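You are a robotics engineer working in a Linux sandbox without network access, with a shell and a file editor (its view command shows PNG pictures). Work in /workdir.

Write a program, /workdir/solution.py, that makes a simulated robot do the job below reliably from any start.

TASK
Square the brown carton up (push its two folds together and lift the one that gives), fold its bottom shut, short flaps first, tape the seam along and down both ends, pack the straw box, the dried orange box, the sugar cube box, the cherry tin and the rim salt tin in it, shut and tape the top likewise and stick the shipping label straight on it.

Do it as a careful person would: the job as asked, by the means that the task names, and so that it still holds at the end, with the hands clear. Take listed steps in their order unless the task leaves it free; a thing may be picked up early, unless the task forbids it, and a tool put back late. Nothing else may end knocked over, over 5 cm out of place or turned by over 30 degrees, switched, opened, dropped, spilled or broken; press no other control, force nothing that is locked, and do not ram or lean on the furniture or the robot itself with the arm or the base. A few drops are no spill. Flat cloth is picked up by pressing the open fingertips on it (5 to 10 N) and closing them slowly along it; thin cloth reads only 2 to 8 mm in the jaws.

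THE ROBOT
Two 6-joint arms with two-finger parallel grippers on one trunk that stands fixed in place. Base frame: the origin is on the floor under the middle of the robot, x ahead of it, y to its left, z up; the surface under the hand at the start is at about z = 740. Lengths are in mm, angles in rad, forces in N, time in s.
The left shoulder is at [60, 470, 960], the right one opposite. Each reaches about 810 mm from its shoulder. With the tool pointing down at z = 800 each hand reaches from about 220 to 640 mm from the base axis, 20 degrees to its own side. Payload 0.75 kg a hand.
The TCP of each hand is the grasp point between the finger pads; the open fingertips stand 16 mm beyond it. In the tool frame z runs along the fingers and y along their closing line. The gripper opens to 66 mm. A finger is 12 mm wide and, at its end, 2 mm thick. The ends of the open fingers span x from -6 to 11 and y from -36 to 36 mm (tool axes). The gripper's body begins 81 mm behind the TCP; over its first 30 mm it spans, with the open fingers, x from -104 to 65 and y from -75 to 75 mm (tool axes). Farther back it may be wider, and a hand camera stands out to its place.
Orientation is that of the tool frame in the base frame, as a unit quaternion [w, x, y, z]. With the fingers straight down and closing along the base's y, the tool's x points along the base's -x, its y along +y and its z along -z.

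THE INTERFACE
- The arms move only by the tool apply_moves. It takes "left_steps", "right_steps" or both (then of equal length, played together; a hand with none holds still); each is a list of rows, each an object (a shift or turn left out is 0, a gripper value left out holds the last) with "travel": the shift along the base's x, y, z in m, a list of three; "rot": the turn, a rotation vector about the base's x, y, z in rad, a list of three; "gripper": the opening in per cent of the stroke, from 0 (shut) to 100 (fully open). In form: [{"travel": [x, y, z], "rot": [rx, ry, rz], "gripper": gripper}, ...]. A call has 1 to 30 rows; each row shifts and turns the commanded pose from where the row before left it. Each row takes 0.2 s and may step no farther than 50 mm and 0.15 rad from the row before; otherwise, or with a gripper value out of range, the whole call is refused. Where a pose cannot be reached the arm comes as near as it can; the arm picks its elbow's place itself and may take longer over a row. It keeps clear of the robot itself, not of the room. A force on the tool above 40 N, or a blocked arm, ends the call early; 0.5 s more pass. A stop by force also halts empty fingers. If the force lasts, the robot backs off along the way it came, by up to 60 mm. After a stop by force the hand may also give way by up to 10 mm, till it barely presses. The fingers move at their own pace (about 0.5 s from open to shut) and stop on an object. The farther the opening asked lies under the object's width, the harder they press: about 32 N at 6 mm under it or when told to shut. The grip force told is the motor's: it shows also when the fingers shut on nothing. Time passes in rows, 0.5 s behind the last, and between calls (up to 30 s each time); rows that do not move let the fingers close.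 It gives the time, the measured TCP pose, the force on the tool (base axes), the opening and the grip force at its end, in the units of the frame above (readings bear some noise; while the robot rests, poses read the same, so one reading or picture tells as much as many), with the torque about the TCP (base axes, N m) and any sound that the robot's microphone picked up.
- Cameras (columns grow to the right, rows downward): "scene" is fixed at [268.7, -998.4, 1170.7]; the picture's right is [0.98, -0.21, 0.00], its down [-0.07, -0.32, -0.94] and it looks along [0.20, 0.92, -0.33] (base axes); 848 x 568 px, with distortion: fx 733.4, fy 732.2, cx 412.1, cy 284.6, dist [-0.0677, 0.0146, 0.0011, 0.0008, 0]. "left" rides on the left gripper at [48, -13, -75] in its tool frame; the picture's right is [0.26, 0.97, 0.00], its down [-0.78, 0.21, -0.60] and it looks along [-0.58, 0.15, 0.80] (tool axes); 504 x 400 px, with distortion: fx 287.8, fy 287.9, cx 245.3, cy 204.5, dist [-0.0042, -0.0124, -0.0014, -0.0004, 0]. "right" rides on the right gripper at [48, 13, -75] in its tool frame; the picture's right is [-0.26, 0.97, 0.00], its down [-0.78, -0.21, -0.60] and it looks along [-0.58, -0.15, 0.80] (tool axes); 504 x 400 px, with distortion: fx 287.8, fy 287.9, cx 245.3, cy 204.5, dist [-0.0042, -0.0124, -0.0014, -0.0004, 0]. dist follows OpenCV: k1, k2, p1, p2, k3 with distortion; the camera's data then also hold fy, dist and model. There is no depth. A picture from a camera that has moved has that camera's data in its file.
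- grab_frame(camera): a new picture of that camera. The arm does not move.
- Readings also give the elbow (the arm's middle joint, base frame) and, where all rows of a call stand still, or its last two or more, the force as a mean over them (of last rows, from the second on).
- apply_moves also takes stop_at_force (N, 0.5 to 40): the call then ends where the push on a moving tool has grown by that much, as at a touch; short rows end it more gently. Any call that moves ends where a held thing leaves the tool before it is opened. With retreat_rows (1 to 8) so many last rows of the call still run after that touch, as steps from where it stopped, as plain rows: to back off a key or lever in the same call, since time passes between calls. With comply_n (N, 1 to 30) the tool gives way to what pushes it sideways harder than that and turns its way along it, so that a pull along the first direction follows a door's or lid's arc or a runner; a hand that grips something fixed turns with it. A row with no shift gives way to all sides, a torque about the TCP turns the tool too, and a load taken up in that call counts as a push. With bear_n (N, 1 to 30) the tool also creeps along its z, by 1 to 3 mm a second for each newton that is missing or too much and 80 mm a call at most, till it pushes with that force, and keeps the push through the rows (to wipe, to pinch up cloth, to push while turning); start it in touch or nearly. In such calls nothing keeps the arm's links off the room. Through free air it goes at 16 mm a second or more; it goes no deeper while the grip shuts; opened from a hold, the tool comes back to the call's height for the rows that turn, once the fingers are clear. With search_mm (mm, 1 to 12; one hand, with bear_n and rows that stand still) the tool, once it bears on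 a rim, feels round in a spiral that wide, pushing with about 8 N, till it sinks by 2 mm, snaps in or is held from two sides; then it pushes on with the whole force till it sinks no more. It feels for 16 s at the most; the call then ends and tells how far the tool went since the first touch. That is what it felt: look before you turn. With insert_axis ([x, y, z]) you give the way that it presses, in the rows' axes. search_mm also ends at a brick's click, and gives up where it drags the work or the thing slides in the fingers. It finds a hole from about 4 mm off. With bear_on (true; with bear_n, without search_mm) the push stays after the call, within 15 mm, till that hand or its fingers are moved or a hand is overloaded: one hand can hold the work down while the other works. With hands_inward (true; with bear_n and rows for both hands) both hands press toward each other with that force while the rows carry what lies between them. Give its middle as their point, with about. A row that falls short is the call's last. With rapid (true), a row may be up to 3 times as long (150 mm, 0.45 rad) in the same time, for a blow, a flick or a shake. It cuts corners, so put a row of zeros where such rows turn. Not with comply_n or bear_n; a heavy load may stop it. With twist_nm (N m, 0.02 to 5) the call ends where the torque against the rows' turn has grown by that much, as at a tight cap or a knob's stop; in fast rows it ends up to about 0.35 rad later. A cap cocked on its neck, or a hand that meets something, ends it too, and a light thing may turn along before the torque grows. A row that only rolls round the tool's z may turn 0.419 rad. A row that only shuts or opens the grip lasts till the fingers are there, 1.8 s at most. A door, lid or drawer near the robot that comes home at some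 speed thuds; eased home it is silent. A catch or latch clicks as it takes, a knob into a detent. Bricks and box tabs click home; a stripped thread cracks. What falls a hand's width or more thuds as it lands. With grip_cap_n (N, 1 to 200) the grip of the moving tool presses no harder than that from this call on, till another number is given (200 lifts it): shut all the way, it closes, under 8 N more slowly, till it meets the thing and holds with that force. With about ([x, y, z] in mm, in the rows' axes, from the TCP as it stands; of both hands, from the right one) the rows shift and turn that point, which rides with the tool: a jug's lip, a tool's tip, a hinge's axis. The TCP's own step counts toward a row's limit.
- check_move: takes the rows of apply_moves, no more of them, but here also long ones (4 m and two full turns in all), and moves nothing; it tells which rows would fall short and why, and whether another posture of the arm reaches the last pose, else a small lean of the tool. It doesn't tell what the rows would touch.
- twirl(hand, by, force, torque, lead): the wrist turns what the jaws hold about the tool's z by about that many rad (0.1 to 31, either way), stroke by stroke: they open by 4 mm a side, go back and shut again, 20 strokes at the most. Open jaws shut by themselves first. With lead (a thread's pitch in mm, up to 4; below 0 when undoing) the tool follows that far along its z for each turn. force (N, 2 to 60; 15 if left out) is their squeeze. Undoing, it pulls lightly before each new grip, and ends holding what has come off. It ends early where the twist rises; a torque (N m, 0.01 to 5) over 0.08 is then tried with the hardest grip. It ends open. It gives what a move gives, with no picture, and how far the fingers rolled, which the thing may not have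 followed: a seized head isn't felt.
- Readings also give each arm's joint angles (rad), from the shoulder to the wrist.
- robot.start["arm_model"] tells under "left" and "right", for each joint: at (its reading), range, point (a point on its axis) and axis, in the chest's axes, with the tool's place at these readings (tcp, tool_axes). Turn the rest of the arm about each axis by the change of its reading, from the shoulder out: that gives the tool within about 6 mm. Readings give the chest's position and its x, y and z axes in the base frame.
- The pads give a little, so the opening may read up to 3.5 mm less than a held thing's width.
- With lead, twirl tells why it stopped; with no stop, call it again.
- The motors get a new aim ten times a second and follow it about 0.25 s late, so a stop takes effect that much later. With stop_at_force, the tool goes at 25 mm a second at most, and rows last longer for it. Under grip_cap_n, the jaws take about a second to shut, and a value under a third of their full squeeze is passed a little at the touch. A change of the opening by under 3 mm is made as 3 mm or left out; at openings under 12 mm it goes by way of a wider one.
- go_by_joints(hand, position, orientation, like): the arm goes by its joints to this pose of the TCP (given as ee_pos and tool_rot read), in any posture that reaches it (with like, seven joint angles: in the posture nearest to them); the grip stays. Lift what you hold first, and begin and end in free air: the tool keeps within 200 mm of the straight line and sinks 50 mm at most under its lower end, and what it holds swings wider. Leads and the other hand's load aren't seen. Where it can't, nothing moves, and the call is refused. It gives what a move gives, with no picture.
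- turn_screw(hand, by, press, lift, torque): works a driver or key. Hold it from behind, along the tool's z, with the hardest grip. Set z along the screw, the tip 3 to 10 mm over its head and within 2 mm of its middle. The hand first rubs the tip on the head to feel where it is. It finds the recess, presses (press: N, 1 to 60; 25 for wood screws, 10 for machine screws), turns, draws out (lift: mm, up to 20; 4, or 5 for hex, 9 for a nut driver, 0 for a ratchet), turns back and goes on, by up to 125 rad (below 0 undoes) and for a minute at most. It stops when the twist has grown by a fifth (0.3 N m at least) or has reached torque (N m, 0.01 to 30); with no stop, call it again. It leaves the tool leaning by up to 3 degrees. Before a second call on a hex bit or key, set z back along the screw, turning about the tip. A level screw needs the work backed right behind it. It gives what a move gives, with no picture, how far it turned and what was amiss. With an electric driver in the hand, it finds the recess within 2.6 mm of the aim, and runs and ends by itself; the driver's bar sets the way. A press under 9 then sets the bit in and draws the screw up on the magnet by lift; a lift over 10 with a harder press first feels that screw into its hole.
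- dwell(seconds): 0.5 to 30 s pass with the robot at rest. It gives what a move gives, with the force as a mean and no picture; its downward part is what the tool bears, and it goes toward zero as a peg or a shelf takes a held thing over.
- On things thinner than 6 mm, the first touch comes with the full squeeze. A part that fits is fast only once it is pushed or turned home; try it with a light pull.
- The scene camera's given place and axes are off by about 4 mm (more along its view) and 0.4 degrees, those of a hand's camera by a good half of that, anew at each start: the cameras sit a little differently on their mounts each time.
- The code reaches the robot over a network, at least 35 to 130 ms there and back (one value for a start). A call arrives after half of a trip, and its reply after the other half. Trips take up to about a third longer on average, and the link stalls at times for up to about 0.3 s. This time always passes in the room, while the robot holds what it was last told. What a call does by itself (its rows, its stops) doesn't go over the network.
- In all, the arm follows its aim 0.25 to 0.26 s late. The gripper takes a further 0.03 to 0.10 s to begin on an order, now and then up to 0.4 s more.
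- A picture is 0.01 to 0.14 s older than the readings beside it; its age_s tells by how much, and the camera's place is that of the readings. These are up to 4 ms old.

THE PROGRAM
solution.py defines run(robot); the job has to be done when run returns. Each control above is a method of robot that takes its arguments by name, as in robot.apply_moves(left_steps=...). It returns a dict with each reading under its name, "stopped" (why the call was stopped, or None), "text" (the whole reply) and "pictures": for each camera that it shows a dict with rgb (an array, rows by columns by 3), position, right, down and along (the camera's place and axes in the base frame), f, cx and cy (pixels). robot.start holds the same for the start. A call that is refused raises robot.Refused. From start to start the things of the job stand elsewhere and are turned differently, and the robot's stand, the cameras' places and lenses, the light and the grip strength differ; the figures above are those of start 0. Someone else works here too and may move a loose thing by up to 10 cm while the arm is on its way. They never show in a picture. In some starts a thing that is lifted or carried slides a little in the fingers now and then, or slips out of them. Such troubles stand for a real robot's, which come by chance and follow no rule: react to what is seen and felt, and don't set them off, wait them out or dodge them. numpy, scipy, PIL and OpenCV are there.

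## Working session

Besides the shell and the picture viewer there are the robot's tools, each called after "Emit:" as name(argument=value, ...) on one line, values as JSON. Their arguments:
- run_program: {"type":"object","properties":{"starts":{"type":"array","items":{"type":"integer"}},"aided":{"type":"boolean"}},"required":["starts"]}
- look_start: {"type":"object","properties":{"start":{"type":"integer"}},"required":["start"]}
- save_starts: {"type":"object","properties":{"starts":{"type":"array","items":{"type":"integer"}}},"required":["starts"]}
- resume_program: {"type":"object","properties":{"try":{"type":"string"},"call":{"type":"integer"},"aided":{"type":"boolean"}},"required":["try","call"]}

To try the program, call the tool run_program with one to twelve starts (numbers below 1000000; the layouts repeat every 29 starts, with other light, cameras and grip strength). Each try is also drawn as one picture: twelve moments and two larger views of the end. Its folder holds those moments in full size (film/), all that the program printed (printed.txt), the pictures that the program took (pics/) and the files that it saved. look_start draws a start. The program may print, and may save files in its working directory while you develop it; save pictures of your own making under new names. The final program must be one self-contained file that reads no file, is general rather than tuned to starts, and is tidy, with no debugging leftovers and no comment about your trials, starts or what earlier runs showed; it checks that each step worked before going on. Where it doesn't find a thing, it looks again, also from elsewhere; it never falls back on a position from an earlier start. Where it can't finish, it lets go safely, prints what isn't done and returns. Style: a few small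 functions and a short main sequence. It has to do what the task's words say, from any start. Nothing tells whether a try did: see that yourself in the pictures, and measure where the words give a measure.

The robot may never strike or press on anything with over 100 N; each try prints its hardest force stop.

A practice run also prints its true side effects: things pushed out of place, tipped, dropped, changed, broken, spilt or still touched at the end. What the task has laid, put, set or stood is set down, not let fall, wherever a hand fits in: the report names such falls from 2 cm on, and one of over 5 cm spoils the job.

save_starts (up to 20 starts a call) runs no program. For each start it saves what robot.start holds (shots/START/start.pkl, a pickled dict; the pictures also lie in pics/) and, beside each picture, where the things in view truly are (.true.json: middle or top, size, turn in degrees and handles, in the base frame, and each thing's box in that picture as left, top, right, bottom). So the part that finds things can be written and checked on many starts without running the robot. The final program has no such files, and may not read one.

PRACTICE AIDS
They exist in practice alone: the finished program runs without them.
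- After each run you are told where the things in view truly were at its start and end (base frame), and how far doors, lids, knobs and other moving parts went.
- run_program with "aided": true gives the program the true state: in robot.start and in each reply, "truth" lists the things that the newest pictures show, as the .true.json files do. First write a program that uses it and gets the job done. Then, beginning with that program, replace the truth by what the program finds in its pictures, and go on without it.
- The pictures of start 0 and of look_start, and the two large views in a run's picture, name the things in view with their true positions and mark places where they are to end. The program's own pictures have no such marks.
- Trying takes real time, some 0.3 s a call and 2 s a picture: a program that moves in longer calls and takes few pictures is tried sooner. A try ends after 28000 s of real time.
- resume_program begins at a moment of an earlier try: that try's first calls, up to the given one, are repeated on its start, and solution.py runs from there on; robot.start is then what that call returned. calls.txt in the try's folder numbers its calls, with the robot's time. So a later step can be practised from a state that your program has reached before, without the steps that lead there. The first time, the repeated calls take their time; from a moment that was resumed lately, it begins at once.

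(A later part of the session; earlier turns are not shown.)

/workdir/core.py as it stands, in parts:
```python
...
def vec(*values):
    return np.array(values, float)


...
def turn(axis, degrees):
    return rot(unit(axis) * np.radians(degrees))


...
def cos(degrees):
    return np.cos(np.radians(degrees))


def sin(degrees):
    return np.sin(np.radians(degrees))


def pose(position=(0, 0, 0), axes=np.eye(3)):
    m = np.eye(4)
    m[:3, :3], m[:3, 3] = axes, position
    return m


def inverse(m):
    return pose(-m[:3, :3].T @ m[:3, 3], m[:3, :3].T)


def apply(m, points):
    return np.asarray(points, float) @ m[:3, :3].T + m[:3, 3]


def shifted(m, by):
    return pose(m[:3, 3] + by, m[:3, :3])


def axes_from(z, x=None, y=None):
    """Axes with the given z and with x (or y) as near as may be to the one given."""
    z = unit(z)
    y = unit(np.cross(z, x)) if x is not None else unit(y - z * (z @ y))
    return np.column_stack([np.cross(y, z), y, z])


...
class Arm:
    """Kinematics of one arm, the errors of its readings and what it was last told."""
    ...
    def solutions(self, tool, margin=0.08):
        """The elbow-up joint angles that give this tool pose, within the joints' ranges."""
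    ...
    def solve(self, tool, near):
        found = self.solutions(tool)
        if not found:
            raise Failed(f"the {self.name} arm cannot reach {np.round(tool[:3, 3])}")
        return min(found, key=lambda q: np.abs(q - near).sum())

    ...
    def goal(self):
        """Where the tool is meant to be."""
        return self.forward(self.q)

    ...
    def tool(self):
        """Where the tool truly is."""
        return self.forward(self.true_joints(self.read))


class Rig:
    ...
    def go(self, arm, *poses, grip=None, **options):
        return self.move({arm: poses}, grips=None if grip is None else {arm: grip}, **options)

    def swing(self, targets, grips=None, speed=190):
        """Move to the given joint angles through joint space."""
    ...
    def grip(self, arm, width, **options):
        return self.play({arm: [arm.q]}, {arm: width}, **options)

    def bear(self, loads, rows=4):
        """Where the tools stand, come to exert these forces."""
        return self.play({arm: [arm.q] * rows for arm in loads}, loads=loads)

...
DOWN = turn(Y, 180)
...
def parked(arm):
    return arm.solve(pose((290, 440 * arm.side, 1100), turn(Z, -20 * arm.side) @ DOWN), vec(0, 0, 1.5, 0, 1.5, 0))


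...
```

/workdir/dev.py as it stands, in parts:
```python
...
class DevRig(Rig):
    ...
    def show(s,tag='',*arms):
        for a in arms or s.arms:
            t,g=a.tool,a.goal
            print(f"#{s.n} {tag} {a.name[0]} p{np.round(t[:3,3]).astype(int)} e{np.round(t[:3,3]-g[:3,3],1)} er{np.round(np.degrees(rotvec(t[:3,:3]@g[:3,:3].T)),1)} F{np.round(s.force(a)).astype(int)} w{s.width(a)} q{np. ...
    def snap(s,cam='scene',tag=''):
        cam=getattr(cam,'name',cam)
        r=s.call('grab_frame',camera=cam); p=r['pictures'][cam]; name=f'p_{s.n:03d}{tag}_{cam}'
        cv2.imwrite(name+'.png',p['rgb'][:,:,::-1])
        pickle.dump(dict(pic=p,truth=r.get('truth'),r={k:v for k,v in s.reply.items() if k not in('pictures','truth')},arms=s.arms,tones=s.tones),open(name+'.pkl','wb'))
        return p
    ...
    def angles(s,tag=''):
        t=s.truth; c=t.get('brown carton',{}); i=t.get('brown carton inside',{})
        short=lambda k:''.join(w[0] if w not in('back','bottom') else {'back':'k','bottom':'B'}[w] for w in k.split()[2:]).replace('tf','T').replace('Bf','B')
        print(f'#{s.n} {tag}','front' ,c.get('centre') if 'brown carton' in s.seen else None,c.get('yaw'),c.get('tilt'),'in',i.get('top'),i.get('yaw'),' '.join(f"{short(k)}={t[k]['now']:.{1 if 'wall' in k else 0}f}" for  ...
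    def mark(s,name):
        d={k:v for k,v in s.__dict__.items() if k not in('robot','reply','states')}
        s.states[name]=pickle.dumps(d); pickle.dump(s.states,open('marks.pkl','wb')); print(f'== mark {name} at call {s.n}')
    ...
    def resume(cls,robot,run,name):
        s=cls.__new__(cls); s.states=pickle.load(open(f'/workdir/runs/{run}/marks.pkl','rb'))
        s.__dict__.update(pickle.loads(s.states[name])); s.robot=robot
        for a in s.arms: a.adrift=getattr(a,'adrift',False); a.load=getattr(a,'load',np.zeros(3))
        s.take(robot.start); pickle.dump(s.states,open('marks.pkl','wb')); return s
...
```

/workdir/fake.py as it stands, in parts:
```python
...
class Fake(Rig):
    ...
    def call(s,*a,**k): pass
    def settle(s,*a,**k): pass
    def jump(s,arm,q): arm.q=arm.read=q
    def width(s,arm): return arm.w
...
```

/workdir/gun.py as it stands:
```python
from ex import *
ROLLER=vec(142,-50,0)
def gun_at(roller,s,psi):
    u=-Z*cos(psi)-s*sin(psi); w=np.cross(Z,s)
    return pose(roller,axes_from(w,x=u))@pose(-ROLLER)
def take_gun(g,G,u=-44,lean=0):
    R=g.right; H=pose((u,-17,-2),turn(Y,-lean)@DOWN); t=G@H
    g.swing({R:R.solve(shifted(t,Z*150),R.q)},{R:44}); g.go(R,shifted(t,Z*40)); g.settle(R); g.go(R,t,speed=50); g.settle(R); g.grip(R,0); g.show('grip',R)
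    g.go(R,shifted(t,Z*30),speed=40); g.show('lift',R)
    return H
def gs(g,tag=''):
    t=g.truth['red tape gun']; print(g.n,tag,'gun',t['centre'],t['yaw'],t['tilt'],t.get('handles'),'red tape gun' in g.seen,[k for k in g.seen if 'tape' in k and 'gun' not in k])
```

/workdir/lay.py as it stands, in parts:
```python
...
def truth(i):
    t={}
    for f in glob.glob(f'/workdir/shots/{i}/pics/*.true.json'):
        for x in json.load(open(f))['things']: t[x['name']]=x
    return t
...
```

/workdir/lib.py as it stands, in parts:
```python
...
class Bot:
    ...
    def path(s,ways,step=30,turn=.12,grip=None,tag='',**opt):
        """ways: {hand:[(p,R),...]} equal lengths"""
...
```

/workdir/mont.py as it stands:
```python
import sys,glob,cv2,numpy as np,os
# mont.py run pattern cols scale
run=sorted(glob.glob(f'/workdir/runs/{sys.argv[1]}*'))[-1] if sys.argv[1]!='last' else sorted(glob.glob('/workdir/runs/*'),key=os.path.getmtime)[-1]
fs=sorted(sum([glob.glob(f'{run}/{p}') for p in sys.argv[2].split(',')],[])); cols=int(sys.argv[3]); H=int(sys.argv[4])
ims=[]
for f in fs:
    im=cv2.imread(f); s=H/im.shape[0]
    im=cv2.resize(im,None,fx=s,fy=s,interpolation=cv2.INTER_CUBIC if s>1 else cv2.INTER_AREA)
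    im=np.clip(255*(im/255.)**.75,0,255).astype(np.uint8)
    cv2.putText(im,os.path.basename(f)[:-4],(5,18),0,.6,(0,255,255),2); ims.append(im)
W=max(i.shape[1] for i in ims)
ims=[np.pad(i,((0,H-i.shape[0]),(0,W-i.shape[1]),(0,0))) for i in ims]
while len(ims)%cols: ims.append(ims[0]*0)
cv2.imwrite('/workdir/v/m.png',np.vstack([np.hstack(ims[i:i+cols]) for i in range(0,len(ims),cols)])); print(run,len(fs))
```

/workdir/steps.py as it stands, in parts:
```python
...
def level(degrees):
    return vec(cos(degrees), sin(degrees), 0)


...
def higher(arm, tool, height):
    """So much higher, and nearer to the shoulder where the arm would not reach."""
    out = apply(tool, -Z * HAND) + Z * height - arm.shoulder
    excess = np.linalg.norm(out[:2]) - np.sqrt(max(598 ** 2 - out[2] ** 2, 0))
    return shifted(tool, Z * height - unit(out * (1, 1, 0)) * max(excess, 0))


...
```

View /workdir/v/m.png

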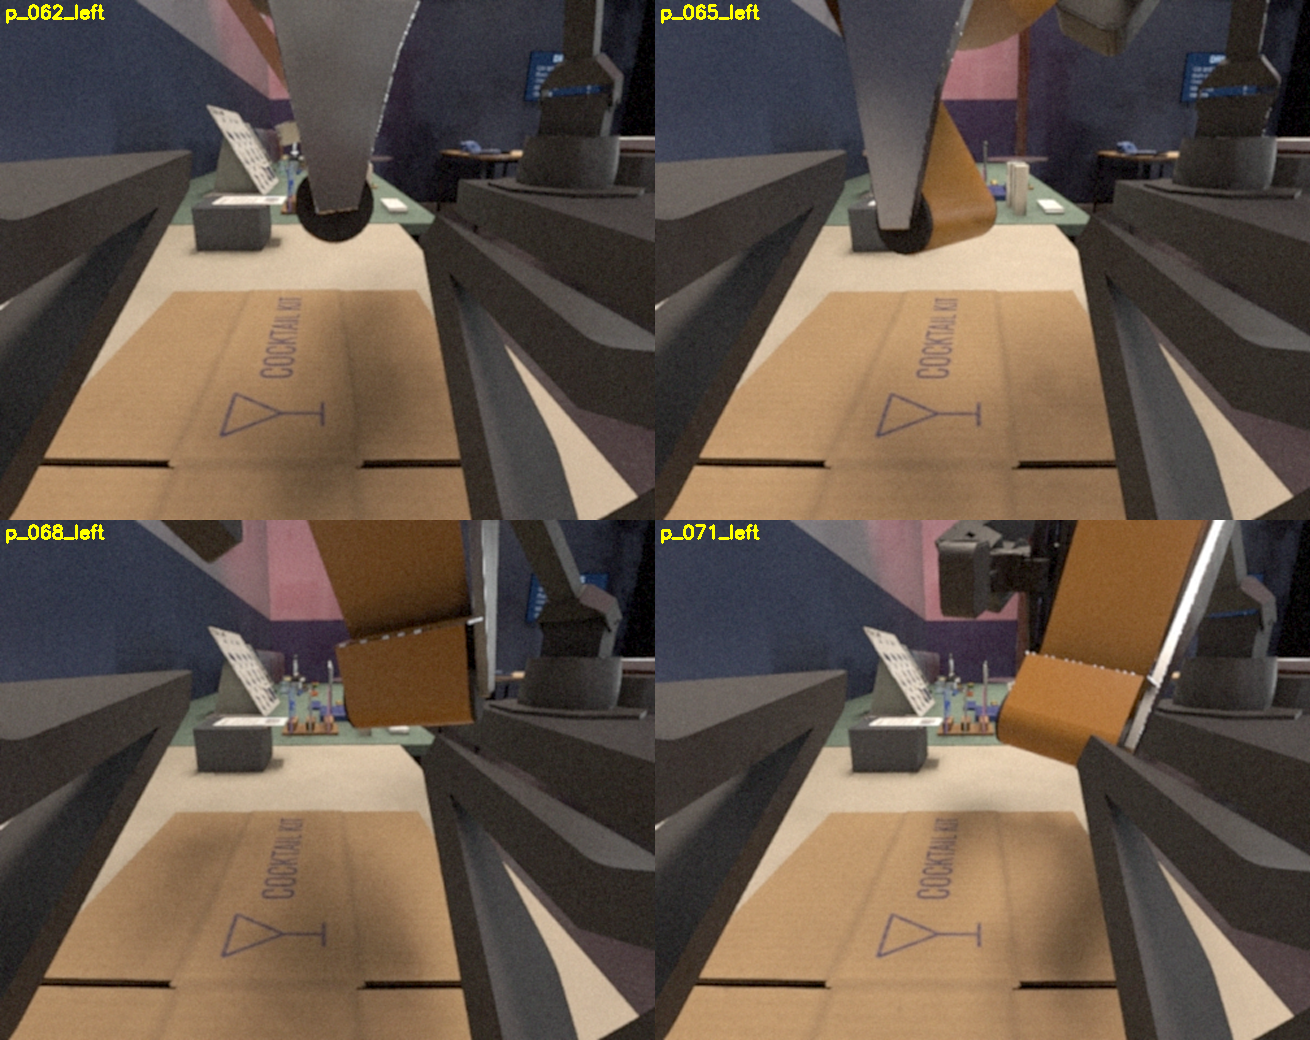

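```bash
cd /workdir && cat > t6.py <<'E'
from fake import *
from steps import *
from gun import gun_at
R=Arm('right',-1)
for (x,y,h) in ((427,-51,57),(470,-50,57)):
 s=level(h+90)
 for ztop in (930,846):
  c=vec(x,y,ztop)
  for beta in (8,0,-10):
    H=pose((-44,-17,-2),turn(Y,-beta)@DOWN@turn(Z,180))
    out=[]
    for a,z in((-150,-55),(-136,12),(-60,12),(0,12),(124,12),(136,-50)):
        r=''
        for psi in range(-45,91,15):
            S=R.solutions(gun_at(c+s*a+Z*z,s,psi)@H,.1)
            r+= '.' if not S else '+' if S[0][4]>.15 else '-' if S[0][4]<-.15 else '0'
        out.append(r)
    print(x,ztop,beta,' '.join(out))
H=pose((-44,-17,-2),turn(Y,-8)@DOWN@turn(Z,180)); c=vec(427,-51,930); s=level(147)
for a,z,psi in((-150,-55,-15),(-136,12,0),(0,12,25),(136,-50,50)):
    t=gun_at(c+s*a+Z*z,s,psi)@H; print(np.round(t[:3,3]),np.round(R.solutions(t),2))
G=pose((518,-365,769),turn(Z,5))
for d in(-12,0,12,20): print(d,np.round(R.solutions(G@pose((-44,-17,-2),turn(Z,d)@DOWN@turn(Z,180)),0),2))
E
python3 t6.py
```

```text
427 930 8 +++++-+--- +++++++--- +++++--+++ ++++++++++ +++-++++++ +++-++++++
427 930 0 +++++-+++- +++++-++-- +++++----- ++++---+++ +++-++++++ ++--++++++
427 930 -10 +++++-++++ +++++-++++ +++++-+++- ++++-+---- -----+++++ -----+++++
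427 846 8 +++++-+--- +++++-+--- ++++++-+++ ++++--++++ +++-++++++ ++--++++++
427 846 0 +++++-++-- +++++-++-- ++++-+---- ++++---+++ ++--++++++ ++--++++++
427 846 -10 ++++--++++ +++++-++++ ++++-++++- ++++-+---- -----+++++ -----+++++
470 930 8 ++++++++-- ++++++++-- +++++--+++ +++++-++++ ++++++++++ +++-++++++
470 930 0 +++++-++++ ++++++-+++ +++++-+--- ++++++--++ +++--+++++ +++--+++++
470 930 -10 +++++-++++ ++++++-+++ +++++-++++ ++++--++-- ++-----+++ -------+++
470 846 8 .++++-+--- +++++-+--- ++++++--++ ++++--++++ +++-++++++ +++-++++++
470 846 0 .++++-++++ +++++-++++ +++++-+--- ++++-+---+ +++--+++++ +++--+++++
470 846 -10 +++++-++++ +++++-++++ ++++--++++ ++++-++--- +------+++ -------+++
[ 621. -175. 1046.] [[ 0.27  0.52  1.46  1.8   0.78 -1.75]
 [ 0.27  0.52  1.46 -1.34 -0.78  1.39]]
[ 570. -141. 1128.] [[ 0.38  0.29  1.53  1.69  0.61 -1.81]
 [ 0.38  0.29  1.53 -1.45 -0.61  1.33]]
[ 387.  -23. 1125.] [[ 0.94  0.05  1.88  0.02 -0.24 -0.46]]
[ 212.   91. 1025.] [[ 1.51  0.37  1.83 -2.18  0.78  1.53]
 [ 1.51  0.37  1.83  0.96 -0.78 -1.61]]
-12 [[ 0.2   0.57  1.79 -0.    0.78 -2.82]]
0 [[ 0.2   0.57  1.79 -0.    0.78 -3.03]]
12 [[0.2  0.57 1.79 0.   0.78 3.04]]
20 [[0.2  0.57 1.79 0.   0.78 2.91]]
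```

```bash
cd /workdir && cat > gun.py <<'E'
from dev import *
from steps import *
ROLLER=vec(142,-50,0)
def gun_at(roller,s,psi):
    u=-Z*cos(psi)-s*sin(psi); w=np.cross(Z,s)
    return pose(roller,axes_from(w,x=u))@pose(-ROLLER)
def gs(g,tag=''):
    t=g.truth['red tape gun']; R=g.right
    print(g.n,tag,'gun',t['centre'],t['yaw'],t['tilt'],'in hand',np.round(apply(inverse(R.tool),np.array([t['centre'],t['handles'][0]])+(4,-2,0))).tolist() if 'red tape gun' in g.seen else None,{k:g.truth[k] for k in g.seen if 'tape' in k and 'gun' not in k})
E
cat > solution.py <<'E'
import sys; sys.path.insert(0,'/workdir')
from gun import *
def run(robot):
    g=DevRig.resume(robot,'066_start0','long'); L,R=g.arms
    g.bear({L:-Z*3}); g.show('',L)
    G=pose((518,-365,769),turn(Z,5)); t=G@pose((-46,-17,-2),turn(Z,-12)@turn(Y,5)@DOWN@turn(Z,180))
    mid=parked(R); g.swing({R:mid},{R:50})
    g.swing({R:R.solve(shifted(t,Z*150),R.q)}); g.go(R,shifted(t,Z*45)); g.settle(R); g.go(R,t,speed=50); g.settle(R); gs(g,'before'); g.grip(R,0); g.show('grip',R); gs(g)
    g.go(R,shifted(t,Z*40),speed=40); g.show('lift',R); gs(g); g.snap()
    g.go(R,shifted(t,Z*200)); gs(g)
    q=vec(0.0,0.0,1.7,-1.3,.25,1.4)
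    g.swing({R:vec(0,0,1.7,0,1.0,-2.8)}); g.swing({R:q}); gs(g); g.snap()
    g.jump(R,q*(1,1,1,1,-1,1)); g.show('jumped',R); gs(g)
    H=pose((-46,-17,-2),turn(Y,-3)@DOWN@turn(Z,180)); g.mem['H']=H
    s=level(147); c=vec(427,-51,930)
    g.swing({R:R.solve(gun_at(c-s*190,s,-5)@H,R.q)}); g.go(R,gun_at(c-s*165-Z*55,s,-5)@H); g.settle(R); g.show('start',R); gs(g); g.angles(); g.snap(); g.snap(L); g.snap(R)
    g.mark('gun')
E
```

```text
(no output)
```

Emit:
resume_program(try="066_start0", call=148, aided=true)

```text
start 0: the program ran to its end; ended at 335 s after 27 calls; force stops 0; side effects: kit carton back bottom is still touched; kit carton front bottom is still touched; kit gun is still touched; picture: runs/067_start0/film.png
truly, at the start (base frame, mm): brown carton middle [475.0, 35.0, 742.0], turned -90.0 degrees; straw box middle [310.0, 156.0, 753.0], turned -89.0 degrees; brown carton inside top [430.0, 35.0, 828.0], turned -90.0 degrees; dried orange box middle [402.0, 339.0, 757.0], turned -90.0 degrees; sugar cube box middle [507.0, 465.0, 755.0], turned -127.0 degrees; cherry tin middle [587.0, 300.0, 760.0], turned 159.0 degrees; rim salt tin middle [646.0, 207.0, 754.0], turned -94.0 degrees; shipping label middle [565.0, -505.0, 815.0], turned -90.0 degrees; brown carton left bottom flap middle [385.0, 70.0, 749.0], turned to 0.0 degrees (shut 90.0, open 0.0); brown carton left wall middle [475.0, 70.0, 749.0], turned to 2.0 degrees (shut 90.0, open 0.0); brown carton front bottom flap middle [381.0, 35.0, 742.0], turned to 0.0 degrees (shut 90.0, open 0.0); brown carton back bottom flap middle [381.0, -135.0, 752.0], turned to 0.0 degrees (shut 90.0, open 0.0); brown carton right bottom flap middle [385.0, -170.0, 745.0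], turned to -0.0 degrees (shut 90.0, open 0.0); brown carton left top flap middle [565.0, 70.0, 749.0], turned to 0.0 degrees (shut 90.0, open 0.0); brown carton back wall middle [475.0, -135.0, 752.0], turned to 178.0 degrees (shut 90.0, open 0.0); brown carton front top flap middle [569.0, 35.0, 742.0], turned to 0.0 degrees (shut 90.0, open 0.0)
truly, at the end (base frame, mm): brown carton middle [376.0, -121.0, 876.0], turned -33.0 degrees; brown carton inside top [423.0, -48.0, 921.0], turned -33.0 degrees; rim salt tin middle [646.0, 207.0, 754.0], turned -94.0 degrees; shipping label middle [565.0, -505.0, 815.0], turned -90.0 degrees; brown carton left bottom flap middle [359.0, -9.0, 923.0], turned to 90.0 degrees (shut 90.0, open 0.0); brown carton front bottom flap middle [400.0, -85.0, 927.0], turned to 90.3 degrees (shut 90.0, open 0.0); brown carton back bottom flap middle [452.0, -15.0, 927.0], turned to 90.0 degrees (shut 90.0, open 0.0); red tape gun middle [626.0, -155.0, 1012.0], turned 66.0 degrees; brown carton left wall middle [323.0, 16.0, 876.0], turned to 87.7 degrees (shut 90.0, open 0.0); brown carton right bottom flap middle [493.0, -91.0, 923.0], turned to 90.1 degrees (shut 90.0, open 0.0); brown carton left top flap middle [323.0, 16.0, 786.0], turned to -0.0 degrees (shut 90.0, open 0.0); brown carton back top flap middle [475.0, 21.0, 783.0], turned to 0.7 degrees (shut 90.0, open 0.0); brown carton front top flap middle [378.0, -119.0, 783.0], turned to 3.9 degrees (shut 90.0, open 0.0); brown carton right wall middle [528.0, -116.0, 876.0], turned to 87.7 degrees (shut 90.0, open 0.0); brown carton right top flap middle [528.0, -116.0, 786.0], turned to 0.0 degrees (shut 90.0, open 0.0); leaflet middle [869.0, -50.0, 873.0], turned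 -90.0 degrees
truly, parts that move: brown carton left bottom flap turns from 90 (shut) to 0 (open) degrees: 0 at the start, 0 to 101 on the way, 90 at the end; brown carton left wall turns from 90 (shut) to 0 (open) degrees: 2 at the start, 2 to 88.2 on the way, 87.7 at the end; brown carton front bottom flap turns from 90 (shut) to 0 (open) degrees: 0 at the start, -0.2 to 90.3 on the way, 90.3 at the end; brown carton back bottom flap turns from 90 (shut) to 0 (open) degrees: 0 at the start, 0 to 90.3 on the way, 90 at the end; brown carton right bottom flap turns from 90 (shut) to 0 (open) degrees: -0 at the start, -0 to 100.2 on the way, 90.1 at the end; brown carton left top flap turns from 90 (shut) to 0 (open) degrees: 0 at the start, 0 to 0 on the way, -0 at the end; brown carton back wall turns from 90 (shut) to 0 (open) degrees: 178 at the start, 91.8 to 178 on the way, 92.3 at the end; brown carton front top flap turns from 90 (shut) to 0 (open) degrees: 0 at the start, 0 to 4.2 on the way, 3.9 at the end
#149  l p[385 -18 938] e[-0.5 -2.7  9.4] er[-1.6  0.5  0.9] F[ 0  0 14] w0.0 q[0.7 0.5 1.7 1.7 0.8 1.1]
158 before gun [514.0, -363.0, 769.0] 5.0 0 in hand [[40.0, -27.0, -5.0], [-48.0, 10.0, 2.0]] {}
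#159 grip r p[ 474 -386  767] e[ 0.6  0.3 -0.1] er[-0.1 -0.3  0.2] F[-5 -1  2] w22.2 q[ 0.2  0.6  1.7  0.1  0.9 -2.9]
159  gun [515.0, -371.0, 769.0] -5.0 0 in hand [[43.0, -18.0, -6.0], [-49.0, 2.0, 2.0]] {}
#160 lift r p[ 472 -384  803] e[-1.8  2.3 -3.7] er[-0.   0.2  1.3] F[  0   1 -10] w21.8 q[ 0.2  0.5  1.7  0.1  1.  -2.9]
160  gun [515.0, -369.0, 797.0] -5.0 11 in hand [[46.0, -17.0, 2.0], [-47.0, 1.0, -8.0]] {}
162  gun [512.0, -372.0, 936.0] -7.0 36 in hand [[45.0, -16.0, 22.0], [-35.0, 1.0, -25.0]] {}
165  gun [611.0, -536.0, 1125.0] -6.0 109 in hand [[46.0, -17.0, 22.0], [-34.0, -1.0, -27.0]] {}
#167 jumped r p[ 612 -423 1208] e[ 0.6 -0.3 -0.8] er[ 0.4  0.5 -0.3] F[-8 -1 -4] w21.8 q[-0.   0.   1.7 -1.3 -0.2  1.4]
167  gun [629.0, -426.0, 1158.0] 27.0 117 in hand [[47.0, -16.0, 22.0], [-33.0, 1.0, -26.0]] {}
#172 start r p[ 608 -166 1059] e[ 0.2 -0.3 -0.2] er[ 0.1 -0.1 -0.1] F[  3   2 -11] w21.8 q[ 0.3  0.5  1.6 -1.1 -0.8  1. ]
172  gun [626.0, -155.0, 1012.0] 66.0 118 in hand [[45.0, -17.0, 22.0], [-35.0, 0.0, -26.0]] {}
#172  front [376.0, -121.0, 876.0] -33.0 90 in [423.0, -48.0, 921.0] -33.0 kB=90 fB=90 lB=90 lw=87.7 rB=90
== mark gun at call 175
```

```bash
cd /workdir && cat runs/023_start0/solution.py; cut -c1-220 runs/023_start0/printed.txt | head -30; python3 mont.py 067 'p_161*.png,p_173*.png,p_174*.png,p_175*.png' 2 480
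```

```text
import sys; sys.path.insert(0,'/workdir')
from gun import *
def run(robot):
    g=DevRig.resume(robot,'012_start0','survey'); L,R=g.arms
    G=pose((518,-365,769),turn(Z,5)); H=take_gun(g,G); g.snap(); gs(g,'lifted')
    g.go(R,shifted(G@H,Z*230),speed=80); g.show('up',R); g.snap(); gs(g)
    s=-X; P=lambda x,z,psi:gun_at(vec(x,-120,z),s,psi)@H
    g.go(R,P(510,850,30),speed=90); g.show('upright',R); g.snap(); gs(g); g.settle(R); g.show('settled',R)
    g.mem['H']=H; g.mark('gun')
    t=viewpoint(L,(470,150,900),(470,-120,770),-Z); g.swing({L:L.solve(t,L.q)})
    for z in(775,768,762,757): g.go(R,P(510,z,30),speed=30); g.show(f'z{z}',R)
    g.snap(L); gs(g)
    for x in(500,480,440): g.go(R,P(x,759,30),speed=30); g.show(f'x{x}',R)
    g.snap(L); g.snap(); gs(g)
    g.go(R,P(420,800,30),speed=30); g.show('raise',R); g.snap(L); g.snap(); gs(g)
#49 grip r p[ 475 -386  766] e[-0.8 -0.3 -1.3] er[-0.2 -0.  -0. ] F[4 1 8] w21.8 q[0.2 0.6 1.8 0.  0.8 0.1]
#50 lift r p[ 473 -387  791] e[-3.1 -0.8 -5.6] er[-0.4  1.2 -0.3] F[ -2  -2 -10] w21.8 q[0.2 0.5 1.8 0.  0.9 0.1]
51 lifted gun [512.0, -364.0, 788.0] 4.0 7 [[421.0, -388.0, 799.0]] True []
#52 up r p[ 474 -386  990] e[-1.6  0.2 -6.7] er[-0.5  1.2 -0.3] F[  0   0 -10] w21.8 q[0.2 0.2 1.5 0.  1.5 0.1]
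53  gun [514.0, -363.0, 985.0] 4.0 9 [[423.0, -387.0, 1000.0]] True []
#55 upright r p[ 444 -119 1022] e[-1.2 -0.7 -5.8] er[-0.7  1.1  0.3] F[2 0 1] w21.8 q[0.4 0.4 1.8 1.8 1.3 0.3]
56  gun [477.0, -112.0, 989.0] 16.0 96 [[418.0, -125.0, 1062.0]] True []
#59 settled r p[ 445 -117 1027] e[-1.   1.3 -0.2] er[0.1 0.2 0.4] F[  0   1 -11] w21.8 q[0.4 0.4 1.8 1.9 1.3 0.3]
== mark gun at call 59
#61 z775 r p[ 443 -117  952] e[-2.8  0.6 -1.1] er[0.1 0.9 0.4] F[1 0 0] w21.8 q[0.4 0.6 1.8 1.9 1.4 0.1]
#62 z768 r p[ 444 -117  945] e[-2.   0.5 -0.8] er[0.2 0.6 0.1] F[-4  0  2] w21.8 q[0.4 0.6 1.8 1.9 1.4 0.1]
#63 z762 r p[ 443 -118  944] e[-2.2  0.5  4.1] er[ 0.7 -0.4  0.1] F[-7 -4  6] w21.8 q[0.4 0.6 1.8 1.9 1.4 0.1]
#64 z757 r p[ 444 -117  942] e[-1.7  0.8  7.6] er[ 0.8 -1.1  0.3] F[-8 -3  7] w21.8 q[0.4 0.6 1.8 1.9 1.4 0.1]
65  gun [478.0, -110.0, 912.0] 18.0 98 [[416.0, -125.0, 983.0]] True []
#66 x500 r p[ 436 -119  942] e[ 0.7 -0.9  5.4] er[ 0.7 -1.1  0.2] F[ 9  1 -6] w21.8 q[0.4 0.6 1.9 1.9 1.4 0.1]
#67 x480 r p[ 417 -119  943] e[ 1.8 -0.6  6.4] er[ 0.6 -1.4  0.1] F[ 9  4 -5] w21.8 q[0.4 0.6 1.9 2.  1.4 0. ]
#68 x440 r p[ 377 -118  942] e[ 1.5 -0.2  5.5] er[ 0.7 -1.7  0. ] F[ 8  2 -4] w21.8 q[ 0.4  0.5  2.1  2.   1.4 -0.1]
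70  gun [412.0, -111.0, 912.0] 17.0 98 [[349.0, -126.0, 982.0]] True []
#71 raise r p[ 356 -118  972] e[ 0.6 -0.1 -6. ] er[-0.4  1.3 -0.1] F[  8   2 -10] w21.8 q[0.5 0.4 2.2 2.  1.3 0. ]
73  gun [389.0, -112.0, 939.0] 16.0 97 [[329.0, -125.0, 1012.0]] True []
/workdir/runs/067_start0 4
```

View /workdir/v/m.png

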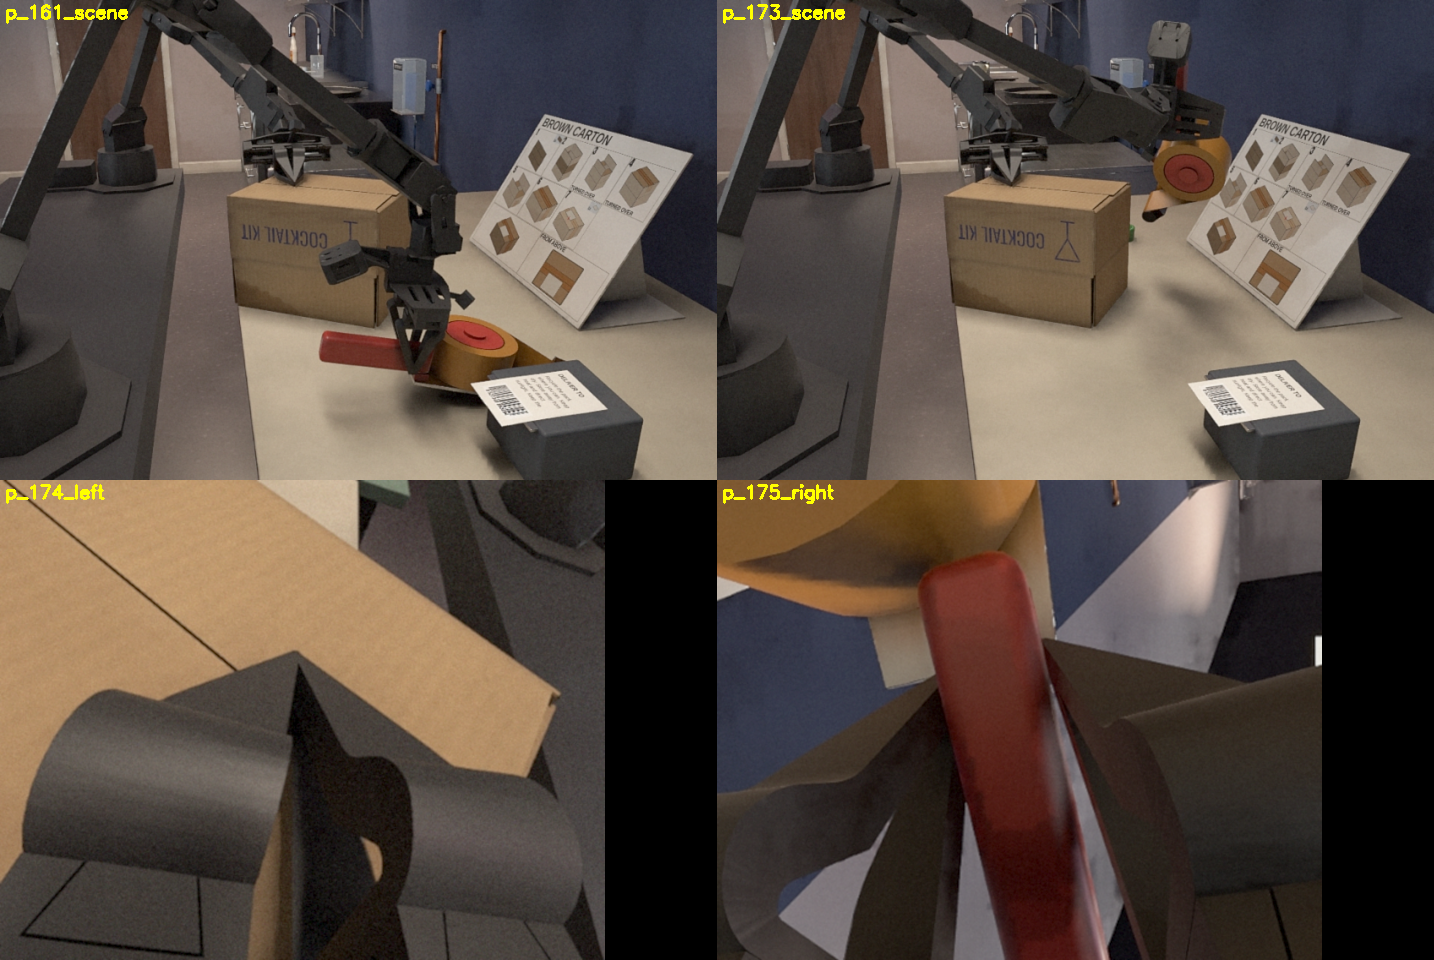

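```bash
cd /workdir && cat > solution.py <<'E'
import sys; sys.path.insert(0,'/workdir')
from gun import *
def run(robot):
    g=DevRig.resume(robot,'066_start0','long'); L,R=g.arms
    g.bear({L:-Z*3})
    g.swing({R:parked(R)},{R:50}); g.snap(); first=True
    for u,w,lean in((-44,-2,0),(-38,-2,0),(-40,-9,0),(-38,5,0),(-38,-8,12),(-46,-9,-10),(-36,-8,25)):
        T=g.truth['red tape gun']; G=pose(np.array(T['centre'])+(4,-2,0),turn(Z,T['yaw']))
        d=min(0,-8-T['yaw'])
        t=G@pose((u,-17,w),turn(Z,d)@turn(Y,-lean)@DOWN@turn(Z,180))
        if first: g.swing({R:R.solve(shifted(t,Z*150),R.q)}); first=False
        g.go(R,shifted(t,Z*45),grip=44); g.settle(R); g.go(R,t,speed=50); g.settle(R); g.grip(R,0); e=R.tool[:3,3]-t[:3,3]
        g.go(R,shifted(t,Z*30),speed=40); g.go(R,shifted(t,Z*140),speed=80); a=g.truth['red tape gun']['tilt']; g.call('dwell',seconds=5); g.snap(); print(u,w,lean,np.round(e,1),g.width(R),a,g.reply['right_gripper_force'],g.reply['right_wrist_torque'],end=' '); gs(g)
        g.go(R,shifted(t,Z*2),speed=60); g.grip(R,44); g.go(R,shifted(t,Z*60)); g.snap()
E
```

```text
(no output)
```

Emit:
resume_program(try="066_start0", call=148, aided=true)

```text
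start 0: the program crashed; ended at 418 s after 83 calls; force stops 2, the hardest at 49 N; side effects: kit carton back bottom is still touched; kit carton front bottom is still touched; picture: runs/068_start0/film.png
truly, at the start (base frame, mm): brown carton middle [475.0, 35.0, 742.0], turned -90.0 degrees; straw box middle [310.0, 156.0, 753.0], turned -89.0 degrees; brown carton inside top [430.0, 35.0, 828.0], turned -90.0 degrees; dried orange box middle [402.0, 339.0, 757.0], turned -90.0 degrees; sugar cube box middle [507.0, 465.0, 755.0], turned -127.0 degrees; cherry tin middle [587.0, 300.0, 760.0], turned 159.0 degrees; rim salt tin middle [646.0, 207.0, 754.0], turned -94.0 degrees; shipping label middle [565.0, -505.0, 815.0], turned -90.0 degrees; brown carton left bottom flap middle [385.0, 70.0, 749.0], turned to 0.0 degrees (shut 90.0, open 0.0); brown carton left wall middle [475.0, 70.0, 749.0], turned to 2.0 degrees (shut 90.0, open 0.0); brown carton front bottom flap middle [381.0, 35.0, 742.0], turned to 0.0 degrees (shut 90.0, open 0.0); brown carton back bottom flap middle [381.0, -135.0, 752.0], turned to 0.0 degrees (shut 90.0, open 0.0); brown carton right bottom flap middle [385.0, -170.0, 745.0], turned to -0.0 degrees (shut 90.0, open 0.0); brown carton left top flap middle [565.0, 70.0, 749.0], turned to 0.0 degrees (shut 90.0, open 0.0); brown carton back wall middle [475.0, -135.0, 752.0], turned to 178.0 degrees (shut 90.0, open 0.0); brown carton front top flap middle [569.0, 35.0, 742.0], turned to 0.0 degrees (shut 90.0, open 0.0)
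truly, at the end (base frame, mm): brown carton middle [378.0, -123.0, 876.0], turned -32.0 degrees; brown carton inside top [425.0, -50.0, 921.0], turned -32.0 degrees; shipping label middle [565.0, -505.0, 815.0], turned -90.0 degrees; brown carton left bottom flap middle [360.0, -10.0, 924.0], turned to 89.6 degrees (shut 90.0, open 0.0); brown carton front bottom flap middle [401.0, -86.0, 932.0], turned to 84.0 degrees (shut 90.0, open 0.0); brown carton back bottom flap middle [454.0, -16.0, 932.0], turned to 84.2 degrees (shut 90.0, open 0.0); red tape gun middle [498.0, -408.0, 769.0], turned 13.0 degrees; brown carton left wall middle [325.0, 14.0, 876.0], turned to 87.7 degrees (shut 90.0, open 0.0); brown carton right bottom flap middle [495.0, -92.0, 923.0], turned to 89.6 degrees (shut 90.0, open 0.0); brown carton left top flap middle [325.0, 14.0, 787.0], turned to -0.0 degrees (shut 90.0, open 0.0); label feeder middle [591.0, -505.0, 777.0], turned -90.0 degrees; brown carton right wall middle [530.0, -117.0, 876.0], turned to 87.7 degrees (shut 90.0, open 0.0); brown carton front top flap middle [379.0, -121.0, 783.0], turned to 2.5 degrees (shut 90.0, open 0.0); brown carton right top flap middle [530.0, -117.0, 787.0], turned to 0.0 degrees (shut 90.0, open 0.0)
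truly, parts that move: brown carton left bottom flap turns from 90 (shut) to 0 (open) degrees: 0 at the start, 0 to 90 on the way, 89.6 at the end; brown carton left wall turns from 90 (shut) to 0 (open) degrees: 2 at the start, 2 to 87.7 on the way, 87.7 at the end; brown carton front bottom flap turns from 90 (shut) to 0 (open) degrees: 0 at the start, 0 to 90.3 on the way, 84 at the end; brown carton back bottom flap turns from 90 (shut) to 0 (open) degrees: 0 at the start, 0 to 90.1 on the way, 84.2 at the end; brown carton right bottom flap turns from 90 (shut) to 0 (open) degrees: -0 at the start, -0 to 90.2 on the way, 89.6 at the end; brown carton left top flap turns from 90 (shut) to 0 (open) degrees: 0 at the start, 0 to 0 on the way, -0 at the end; brown carton back wall turns from 90 (shut) to 0 (open) degrees: 178 at the start, 178 to 178 on the way, 178 at the end; brown carton front top flap turns from 90 (shut) to 0 (open) degrees: 0 at the start, 0 to 4.2 on the way, 2.5 at the end
-44 -2 0 [-0.2  0.3  0.8] 21.8 27 31.9 [0.07, 0.14, 0.22] 162  gun [514.0, -369.0, 885.0] -7.0 27 in hand [[42.0, -17.0, 20.0], [-40.0, 1.0, -23.0]] {}
-38 -2 0 [2.9 2.  2.1] 21.8 3 31.9 [-0.03, 0.05, 0.01] 179  gun [509.0, -368.0, 904.0] -8.0 3 in hand [[36.0, -16.0, 1.0], [-58.0, 1.0, -2.0]] {}
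-40 -9 0 [-0.9  1.5  0.6] 21.8 18 31.6 [0.06, 0.16, 0.0] 196  gun [513.0, -365.0, 890.0] -8.0 21 in hand [[44.0, -17.0, 6.0], [-44.0, 0.0, -28.0]] {}
  #209 >> ['stopped in row 6 (right hand): the held thing left the tool; the commanded pose is now the measured one']
-38 5 0 [2.3 0.7 2.6] 0.0 0 25.1 [-0.04, -0.07, -0.04] 211  gun [479.0, -382.0, 769.0] 0.0 0 in hand [[8.0, 5.0, 117.0], [-83.0, 36.0, 117.0]] {}
  #212 >> ['stopped in row 10 (right hand): the force on the tool passed its limit at 41 N (the readings are from after the stop); the commanded pose is now the measured one']
-38 -8 12 [-0.5  1.4  0.4] 21.8 17 32.0 [-0.01, 0.09, 0.04] 227  gun [495.0, -400.0, 890.0] -8.0 17 in hand [[41.0, -16.0, 13.0], [-42.0, -0.0, -32.0]] {}
  #228 >> ['stopped in row 12 (right hand): the force on the tool passed its limit at 49 N (the readings are from after the stop); the commanded pose is now the measured one']
Traceback (most recent call last):
  File "solution.py", line 12, in run
    g.go(R,shifted(t,Z*45),grip=44); g.settle(R); g.go(R,t,speed=50); g.settle(R); g.grip(R,0); e=R.tool[:3,3]-t[:3,3]
    ~~~~^^^^^^^^^^^^^^^^^^^^^^^^^^^
  File "/workdir/core.py", line 267, in go
    return self.move({arm: poses}, grips=None if grip is None else {arm: grip}, **options)
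           ~~~~~~~~~^^^^^^^^^^^^^^^^^^^^^^^^^^^^^^^^^^^^^^^^^^^^^^^^^^^^^^^^^^^^^^^^^^^^^^
  File "/workdir/core.py", line 263, in move
    tracks[arm].append(arm.solve(between(start, end, (i + 1) / count), tracks[arm][-1]))
                       ~~~~~~~~~^^^^^^^^^^^^^^^^^^^^^^^^^^^^^^^^^^^^^^^^^^^^^^^^^^^^^^^
  File "/workdir/core.py", line 145, in solve
    raise Failed(f"the {self.name} arm cannot reach {np.round(tool[:3, 3])}")
core.Failed: the right arm cannot reach [ 461. -437.  805.]
```

```bash
cd /workdir
cat > solution.py <<'E'
import sys; sys.path.insert(0,'/workdir')
from gun import *
def run(robot):
    g=DevRig.resume(robot,'066_start0','long'); L,R=g.arms
    g.swing({R:parked(R)},{R:50}); g.snap(); last=None
    for u,w,roll,phi in((-44,-2,180,40),(-44,-2,180,0),(-40,-3,180,40),(-40,-3,180,0),(-48,-3,180,40),(-44,-2,0,0),(-44,-5,0,0),(-44,-2,0,40)):
        T=g.truth['red tape gun']; G=pose(np.array(T['centre'])+(4,-2,0),turn(Z,T['yaw']))
        d=min(0,-9-T['yaw']); G=G@pose((u,-17,0),turn(Z,d))@pose((-u,17,0))
        H=pose((u,-17,w),DOWN@turn(Z,roll)); t=G@H; c=vec(142,-62,-29)
        if roll!=last: g.go(R,higher(R,R.goal,60)); g.swing({R:R.solve(shifted(t,Z*150),R.q)}); last=roll
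        g.go(R,shifted(t,Z*45),grip=44); g.settle(R); g.go(R,t,speed=50); g.settle(R); g.grip(R,0); e=R.tool[:3,3]-t[:3,3]
        way=[G@pose(c,turn(Y,k*phi*.35)@turn(X,k*phi))@pose(-c)@H for k in (.25,.5,.75,1)] if phi else [shifted(t,Z*20)]
        g.go(R,*way,speed=50,loads={R:Z*3}); gs(g,'tipped')
        g.go(R,shifted(way[-1],Z*70),speed=70,loads={R:Z*5}); g.call('dwell',seconds=3); g.snap(); T=g.truth['red tape gun']
        p=apply(inverse(R.tool),np.array([T['centre'],T['handles'][0]])+(4,-2,0)); d=p[0]-p[1]
        print('==',u,w,roll,phi,np.round(e,1),g.width(R),'beta %.0f'%np.degrees(np.arctan2(d[2],abs(d[0]))),np.round(p).tolist(),np.round(R.tool[:3,3]-R.goal[:3,3],1))
        g.go(R,*way[::-1],shifted(t,Z*2),speed=50,loads={R:Z*0}); g.grip(R,44); g.go(R,shifted(t,Z*60)); g.snap()
E
```

```text
(no output)
```

Emit:
resume_program(try="066_start0", call=148, aided=true)

```text
start 0: the program crashed; ended at 385 s after 70 calls; force stops 3, the hardest at 55 N; side effects: kit carton back bottom is still touched; kit carton front bottom is still touched; picture: runs/069_start0/film.png
truly, at the start (base frame, mm): brown carton middle [475.0, 35.0, 742.0], turned -90.0 degrees; straw box middle [310.0, 156.0, 753.0], turned -89.0 degrees; brown carton inside top [430.0, 35.0, 828.0], turned -90.0 degrees; dried orange box middle [402.0, 339.0, 757.0], turned -90.0 degrees; sugar cube box middle [507.0, 465.0, 755.0], turned -127.0 degrees; cherry tin middle [587.0, 300.0, 760.0], turned 159.0 degrees; rim salt tin middle [646.0, 207.0, 754.0], turned -94.0 degrees; shipping label middle [565.0, -505.0, 815.0], turned -90.0 degrees; brown carton left bottom flap middle [385.0, 70.0, 749.0], turned to 0.0 degrees (shut 90.0, open 0.0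); brown carton left wall middle [475.0, 70.0, 749.0], turned to 2.0 degrees (shut 90.0, open 0.0); brown carton front bottom flap middle [381.0, 35.0, 742.0], turned to 0.0 degrees (shut 90.0, open 0.0); brown carton back bottom flap middle [381.0, -135.0, 752.0], turned to 0.0 degrees (shut 90.0, open 0.0); brown carton right bottom flap middle [385.0, -170.0, 745.0], turned to -0.0 degrees (shut 90.0, open 0.0); brown carton left top flap middle [565.0, 70.0, 749.0], turned to 0.0 degrees (shut 90.0, open 0.0); brown carton back wall middle [475.0, -135.0, 752.0], turned to 178.0 degrees (shut 90.0, open 0.0); brown carton front top flap middle [569.0, 35.0, 742.0], turned to 0.0 degrees (shut 90.0, open 0.0)
truly, at the end (base frame, mm): brown carton middle [379.0, -122.0, 876.0], turned -32.0 degrees; brown carton inside top [425.0, -49.0, 921.0], turned -32.0 degrees; rim salt tin middle [646.0, 207.0, 754.0], turned -94.0 degrees; shipping label middle [565.0, -506.0, 815.0], turned -90.0 degrees; brown carton left bottom flap middle [361.0, -10.0, 923.0], turned to 89.6 degrees (shut 90.0, open 0.0); brown carton front bottom flap middle [402.0, -86.0, 930.0], turned to 85.9 degrees (shut 90.0, open 0.0); brown carton back bottom flap middle [454.0, -15.0, 930.0], turned to 85.9 degrees (shut 90.0, open 0.0); red tape gun middle [595.0, -407.0, 769.0], turned 9.0 degrees; brown carton left wall middle [325.0, 15.0, 876.0], turned to 87.7 degrees (shut 90.0, open 0.0); label feeder middle [591.0, -506.0, 777.0], turned -90.0 degrees; brown carton right bottom flap middle [495.0, -92.0, 923.0], turned to 89.6 degrees (shut 90.0, open 0.0); brown carton left top flap middle [325.0, 15.0, 787.0], turned to -0.0 degrees (shut 90.0, open 0.0); brown carton right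 wall middle [531.0, -116.0, 876.0], turned to 87.7 degrees (shut 90.0, open 0.0); brown carton back top flap middle [477.0, 20.0, 783.0], turned to 1.0 degrees (shut 90.0, open 0.0); brown carton front top flap middle [379.0, -121.0, 783.0], turned to 1.8 degrees (shut 90.0, open 0.0); brown carton right top flap middle [531.0, -116.0, 787.0], turned to 0.0 degrees (shut 90.0, open 0.0)
truly, parts that move: brown carton left bottom flap turns from 90 (shut) to 0 (open) degrees: 0 at the start, 0 to 90 on the way, 89.6 at the end; brown carton left wall turns from 90 (shut) to 0 (open) degrees: 2 at the start, 2 to 87.7 on the way, 87.7 at the end; brown carton front bottom flap turns from 90 (shut) to 0 (open) degrees: 0 at the start, 0 to 90.3 on the way, 85.9 at the end; brown carton back bottom flap turns from 90 (shut) to 0 (open) degrees: 0 at the start, 0 to 90.1 on the way, 85.9 at the end; brown carton right bottom flap turns from 90 (shut) to 0 (open) degrees: -0 at the start, -0 to 90.2 on the way, 89.6 at the end; brown carton left top flap turns from 90 (shut) to 0 (open) degrees: 0 at the start, 0 to 0 on the way, -0 at the end; brown carton back wall turns from 90 (shut) to 0 (open) degrees: 178 at the start, 178 to 178 on the way, 178 at the end; brown carton front top flap turns from 90 (shut) to 0 (open) degrees: 0 at the start, 0 to 4.2 on the way, 1.8 at the end
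.8 beta 32 [[43.0, -17.0, 24.0], [-36.0, 2.0, -26.0]] [ 9.7  4.1 12.5]
  #192 >> ['right hand out of reach, approached as far as the arm can: row 8 (row 8: joint 6 at its end (1 is at the shoulder); short by 4.0 mm and 0.035 rad)']
192 tipped gun [567.0, -391.0, 786.0] -7.0 11 in hand [[41.0, -18.0, -2.0], [-52.0, 2.0, -5.0]] {}
  #193 >> ['right hand out of reach, approached as far as the arm can: row 2 (row 2: joint 6 at its end (1 is at the shoulder); short by 9.0 mm and 0.052 rad)']
== -40 -3 180 40 [-1.2  1.3 -0.4] 21.8 beta 11 [[43.0, -17.0, 4.0], [-50.0, 1.0, -14.0]] [1.4 0.1 1.8]
  #196 >> ['right hand out of reach, approached as far as the arm can: row 4 (row 4: joint 6 at its end (1 is at the shoulder); short by 4.0 mm and 0.035 rad)']
  #202 >> ['stopped in row 1 (right hand): the force on the tool passed its limit at 42 N (the readings are from after the stop); the commanded pose is now the measured one']
  #203 >> ['stopped in row 5 (right hand): the force on the tool passed its limit at 55 N (the readings are from after the stop); the commanded pose is now the measured one']
205 tipped gun [590.0, -397.0, 769.0] 6.0 0 in hand [[28.0, -30.0, 32.0], [-57.0, 12.0, 30.0]] {}
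== -40 -3 180 0 [  9.5 -14.5  63.3] 0.0 beta 1 [[31.0, -23.0, 95.0], [-55.0, 18.0, 93.0]] [3.  3.  7.1]
  #217 >> ['stopped in row 3 (right hand): the force on the tool passed its limit at 45 N (the readings are from after the stop); the commanded pose is now the measured one']
Traceback (most recent call last):
  File "solution.py", line 13, in run
    g.go(R,*way,speed=50,loads={R:Z*3}); gs(g,'tipped')
    ~~~~^^^^^^^^^^^^^^^^^^^^^^^^^^^^^^^
  File "/workdir/core.py", line 267, in go
    return self.move({arm: poses}, grips=None if grip is None else {arm: grip}, **options)
           ~~~~~~~~~^^^^^^^^^^^^^^^^^^^^^^^^^^^^^^^^^^^^^^^^^^^^^^^^^^^^^^^^^^^^^^^^^^^^^^
  File "/workdir/core.py", line 263, in move
    tracks[arm].append(arm.solve(between(start, end, (i + 1) / count), tracks[arm][-1]))
                       ~~~~~~~~~^^^^^^^^^^^^^^^^^^^^^^^^^^^^^^^^^^^^^^^^^^^^^^^^^^^^^^^
  File "/workdir/core.py", line 145, in solve
    raise Failed(f"the {self.name} arm cannot reach {np.round(tool[:3, 3])}")
core.Failed: the right arm cannot reach [ 557. -425.  808.]
```

```bash
cd /workdir && cut -c1-170 runs/069_start0/printed.txt | head -12; sed -n 150,185p runs/069_start0/calls.txt | cut -c1-110
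```

```text
  #161 >> ['right hand out of reach, approached as far as the arm can: row 8 (row 8: joint 6 at its end (1 is at the shoulder); short by 3.0 mm and 0.035 rad)']
161 tipped gun [525.0, -373.0, 786.0] -6.0 10 in hand [[42.0, -18.0, -1.0], [-52.0, 2.0, -5.0]] {}
  #162 >> ['right hand out of reach, approached as far as the arm can: row 1 (row 1: joint 6 at its end (1 is at the shoulder); short by 10.0 mm and 0.035 rad)']
== -44 -2 180 40 [-0.4  2.1 -0.9] 21.8 beta 7 [[44.0, -16.0, 2.0], [-49.0, 1.0, -10.0]] [ 1.7 -0.7  1.6]
  #165 >> ['right hand out of reach, approached as far as the arm can: row 2 (row 2: joint 6 at its end (1 is at the shoulder); short by 3.0 mm and 0.035 rad)']
175 tipped gun [551.0, -386.0, 788.0] -5.0 7 in hand [[44.0, -17.0, 3.0], [-48.0, 4.0, -8.0]] {}
== -44 -2 180 0 [ 0.7 -1.2  0.5] 21.8 beta 32 [[43.0, -17.0, 24.0], [-36.0, 2.0, -26.0]] [ 9.7  4.1 12.5]
  #192 >> ['right hand out of reach, approached as far as the arm can: row 8 (row 8: joint 6 at its end (1 is at the shoulder); short by 4.0 mm and 0.035 rad)']
192 tipped gun [567.0, -391.0, 786.0] -7.0 11 in hand [[41.0, -18.0, -2.0], [-52.0, 2.0, -5.0]] {}
  #193 >> ['right hand out of reach, approached as far as the arm can: row 2 (row 2: joint 6 at its end (1 is at the shoulder); short by 9.0 mm and 0.052 rad)']
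== -40 -3 180 40 [-1.2  1.3 -0.4] 21.8 beta 11 [[43.0, -17.0, 4.0], [-50.0, 1.0, -14.0]] [1.4 0.1 1.8]
  #196 >> ['right hand out of reach, approached as far as the arm can: row 4 (row 4: joint 6 at its end (1 is at the shoulder); short by 4.0 mm and 0.035 rad)']
150 298.5 s grab_frame
151 299.7 s apply_moves
152 305.1 s apply_moves
153 306.8 s apply_moves
154 307.6 s apply_moves
155 308.4 s apply_moves
156 309.2 s apply_moves
157 310.9 s apply_moves
158 311.7 s apply_moves
159 312.5 s apply_moves
160 313.5 s apply_moves
161 315.8 s apply_moves
162 316.6 s apply_moves
163 320.2 s dwell
164 320.3 s grab_frame
165 321.4 s apply_moves
166 322.4 s apply_moves
167 323.6 s apply_moves
168 323.7 s grab_frame
169 324.8 s apply_moves
170 325.7 s apply_moves
171 326.5 s apply_moves
172 328.1 s apply_moves
173 328.9 s apply_moves
174 330.4 s apply_moves
175 331.7 s apply_moves
176 333.3 s apply_moves
177 336.9 s dwell
178 337.0 s grab_frame
179 339.6 s apply_moves
180 340.7 s apply_moves
181 341.9 s apply_moves
182 342.0 s grab_frame
183 342.9 s apply_moves
184 343.9 s apply_moves
185 344.8 s apply_moves
```

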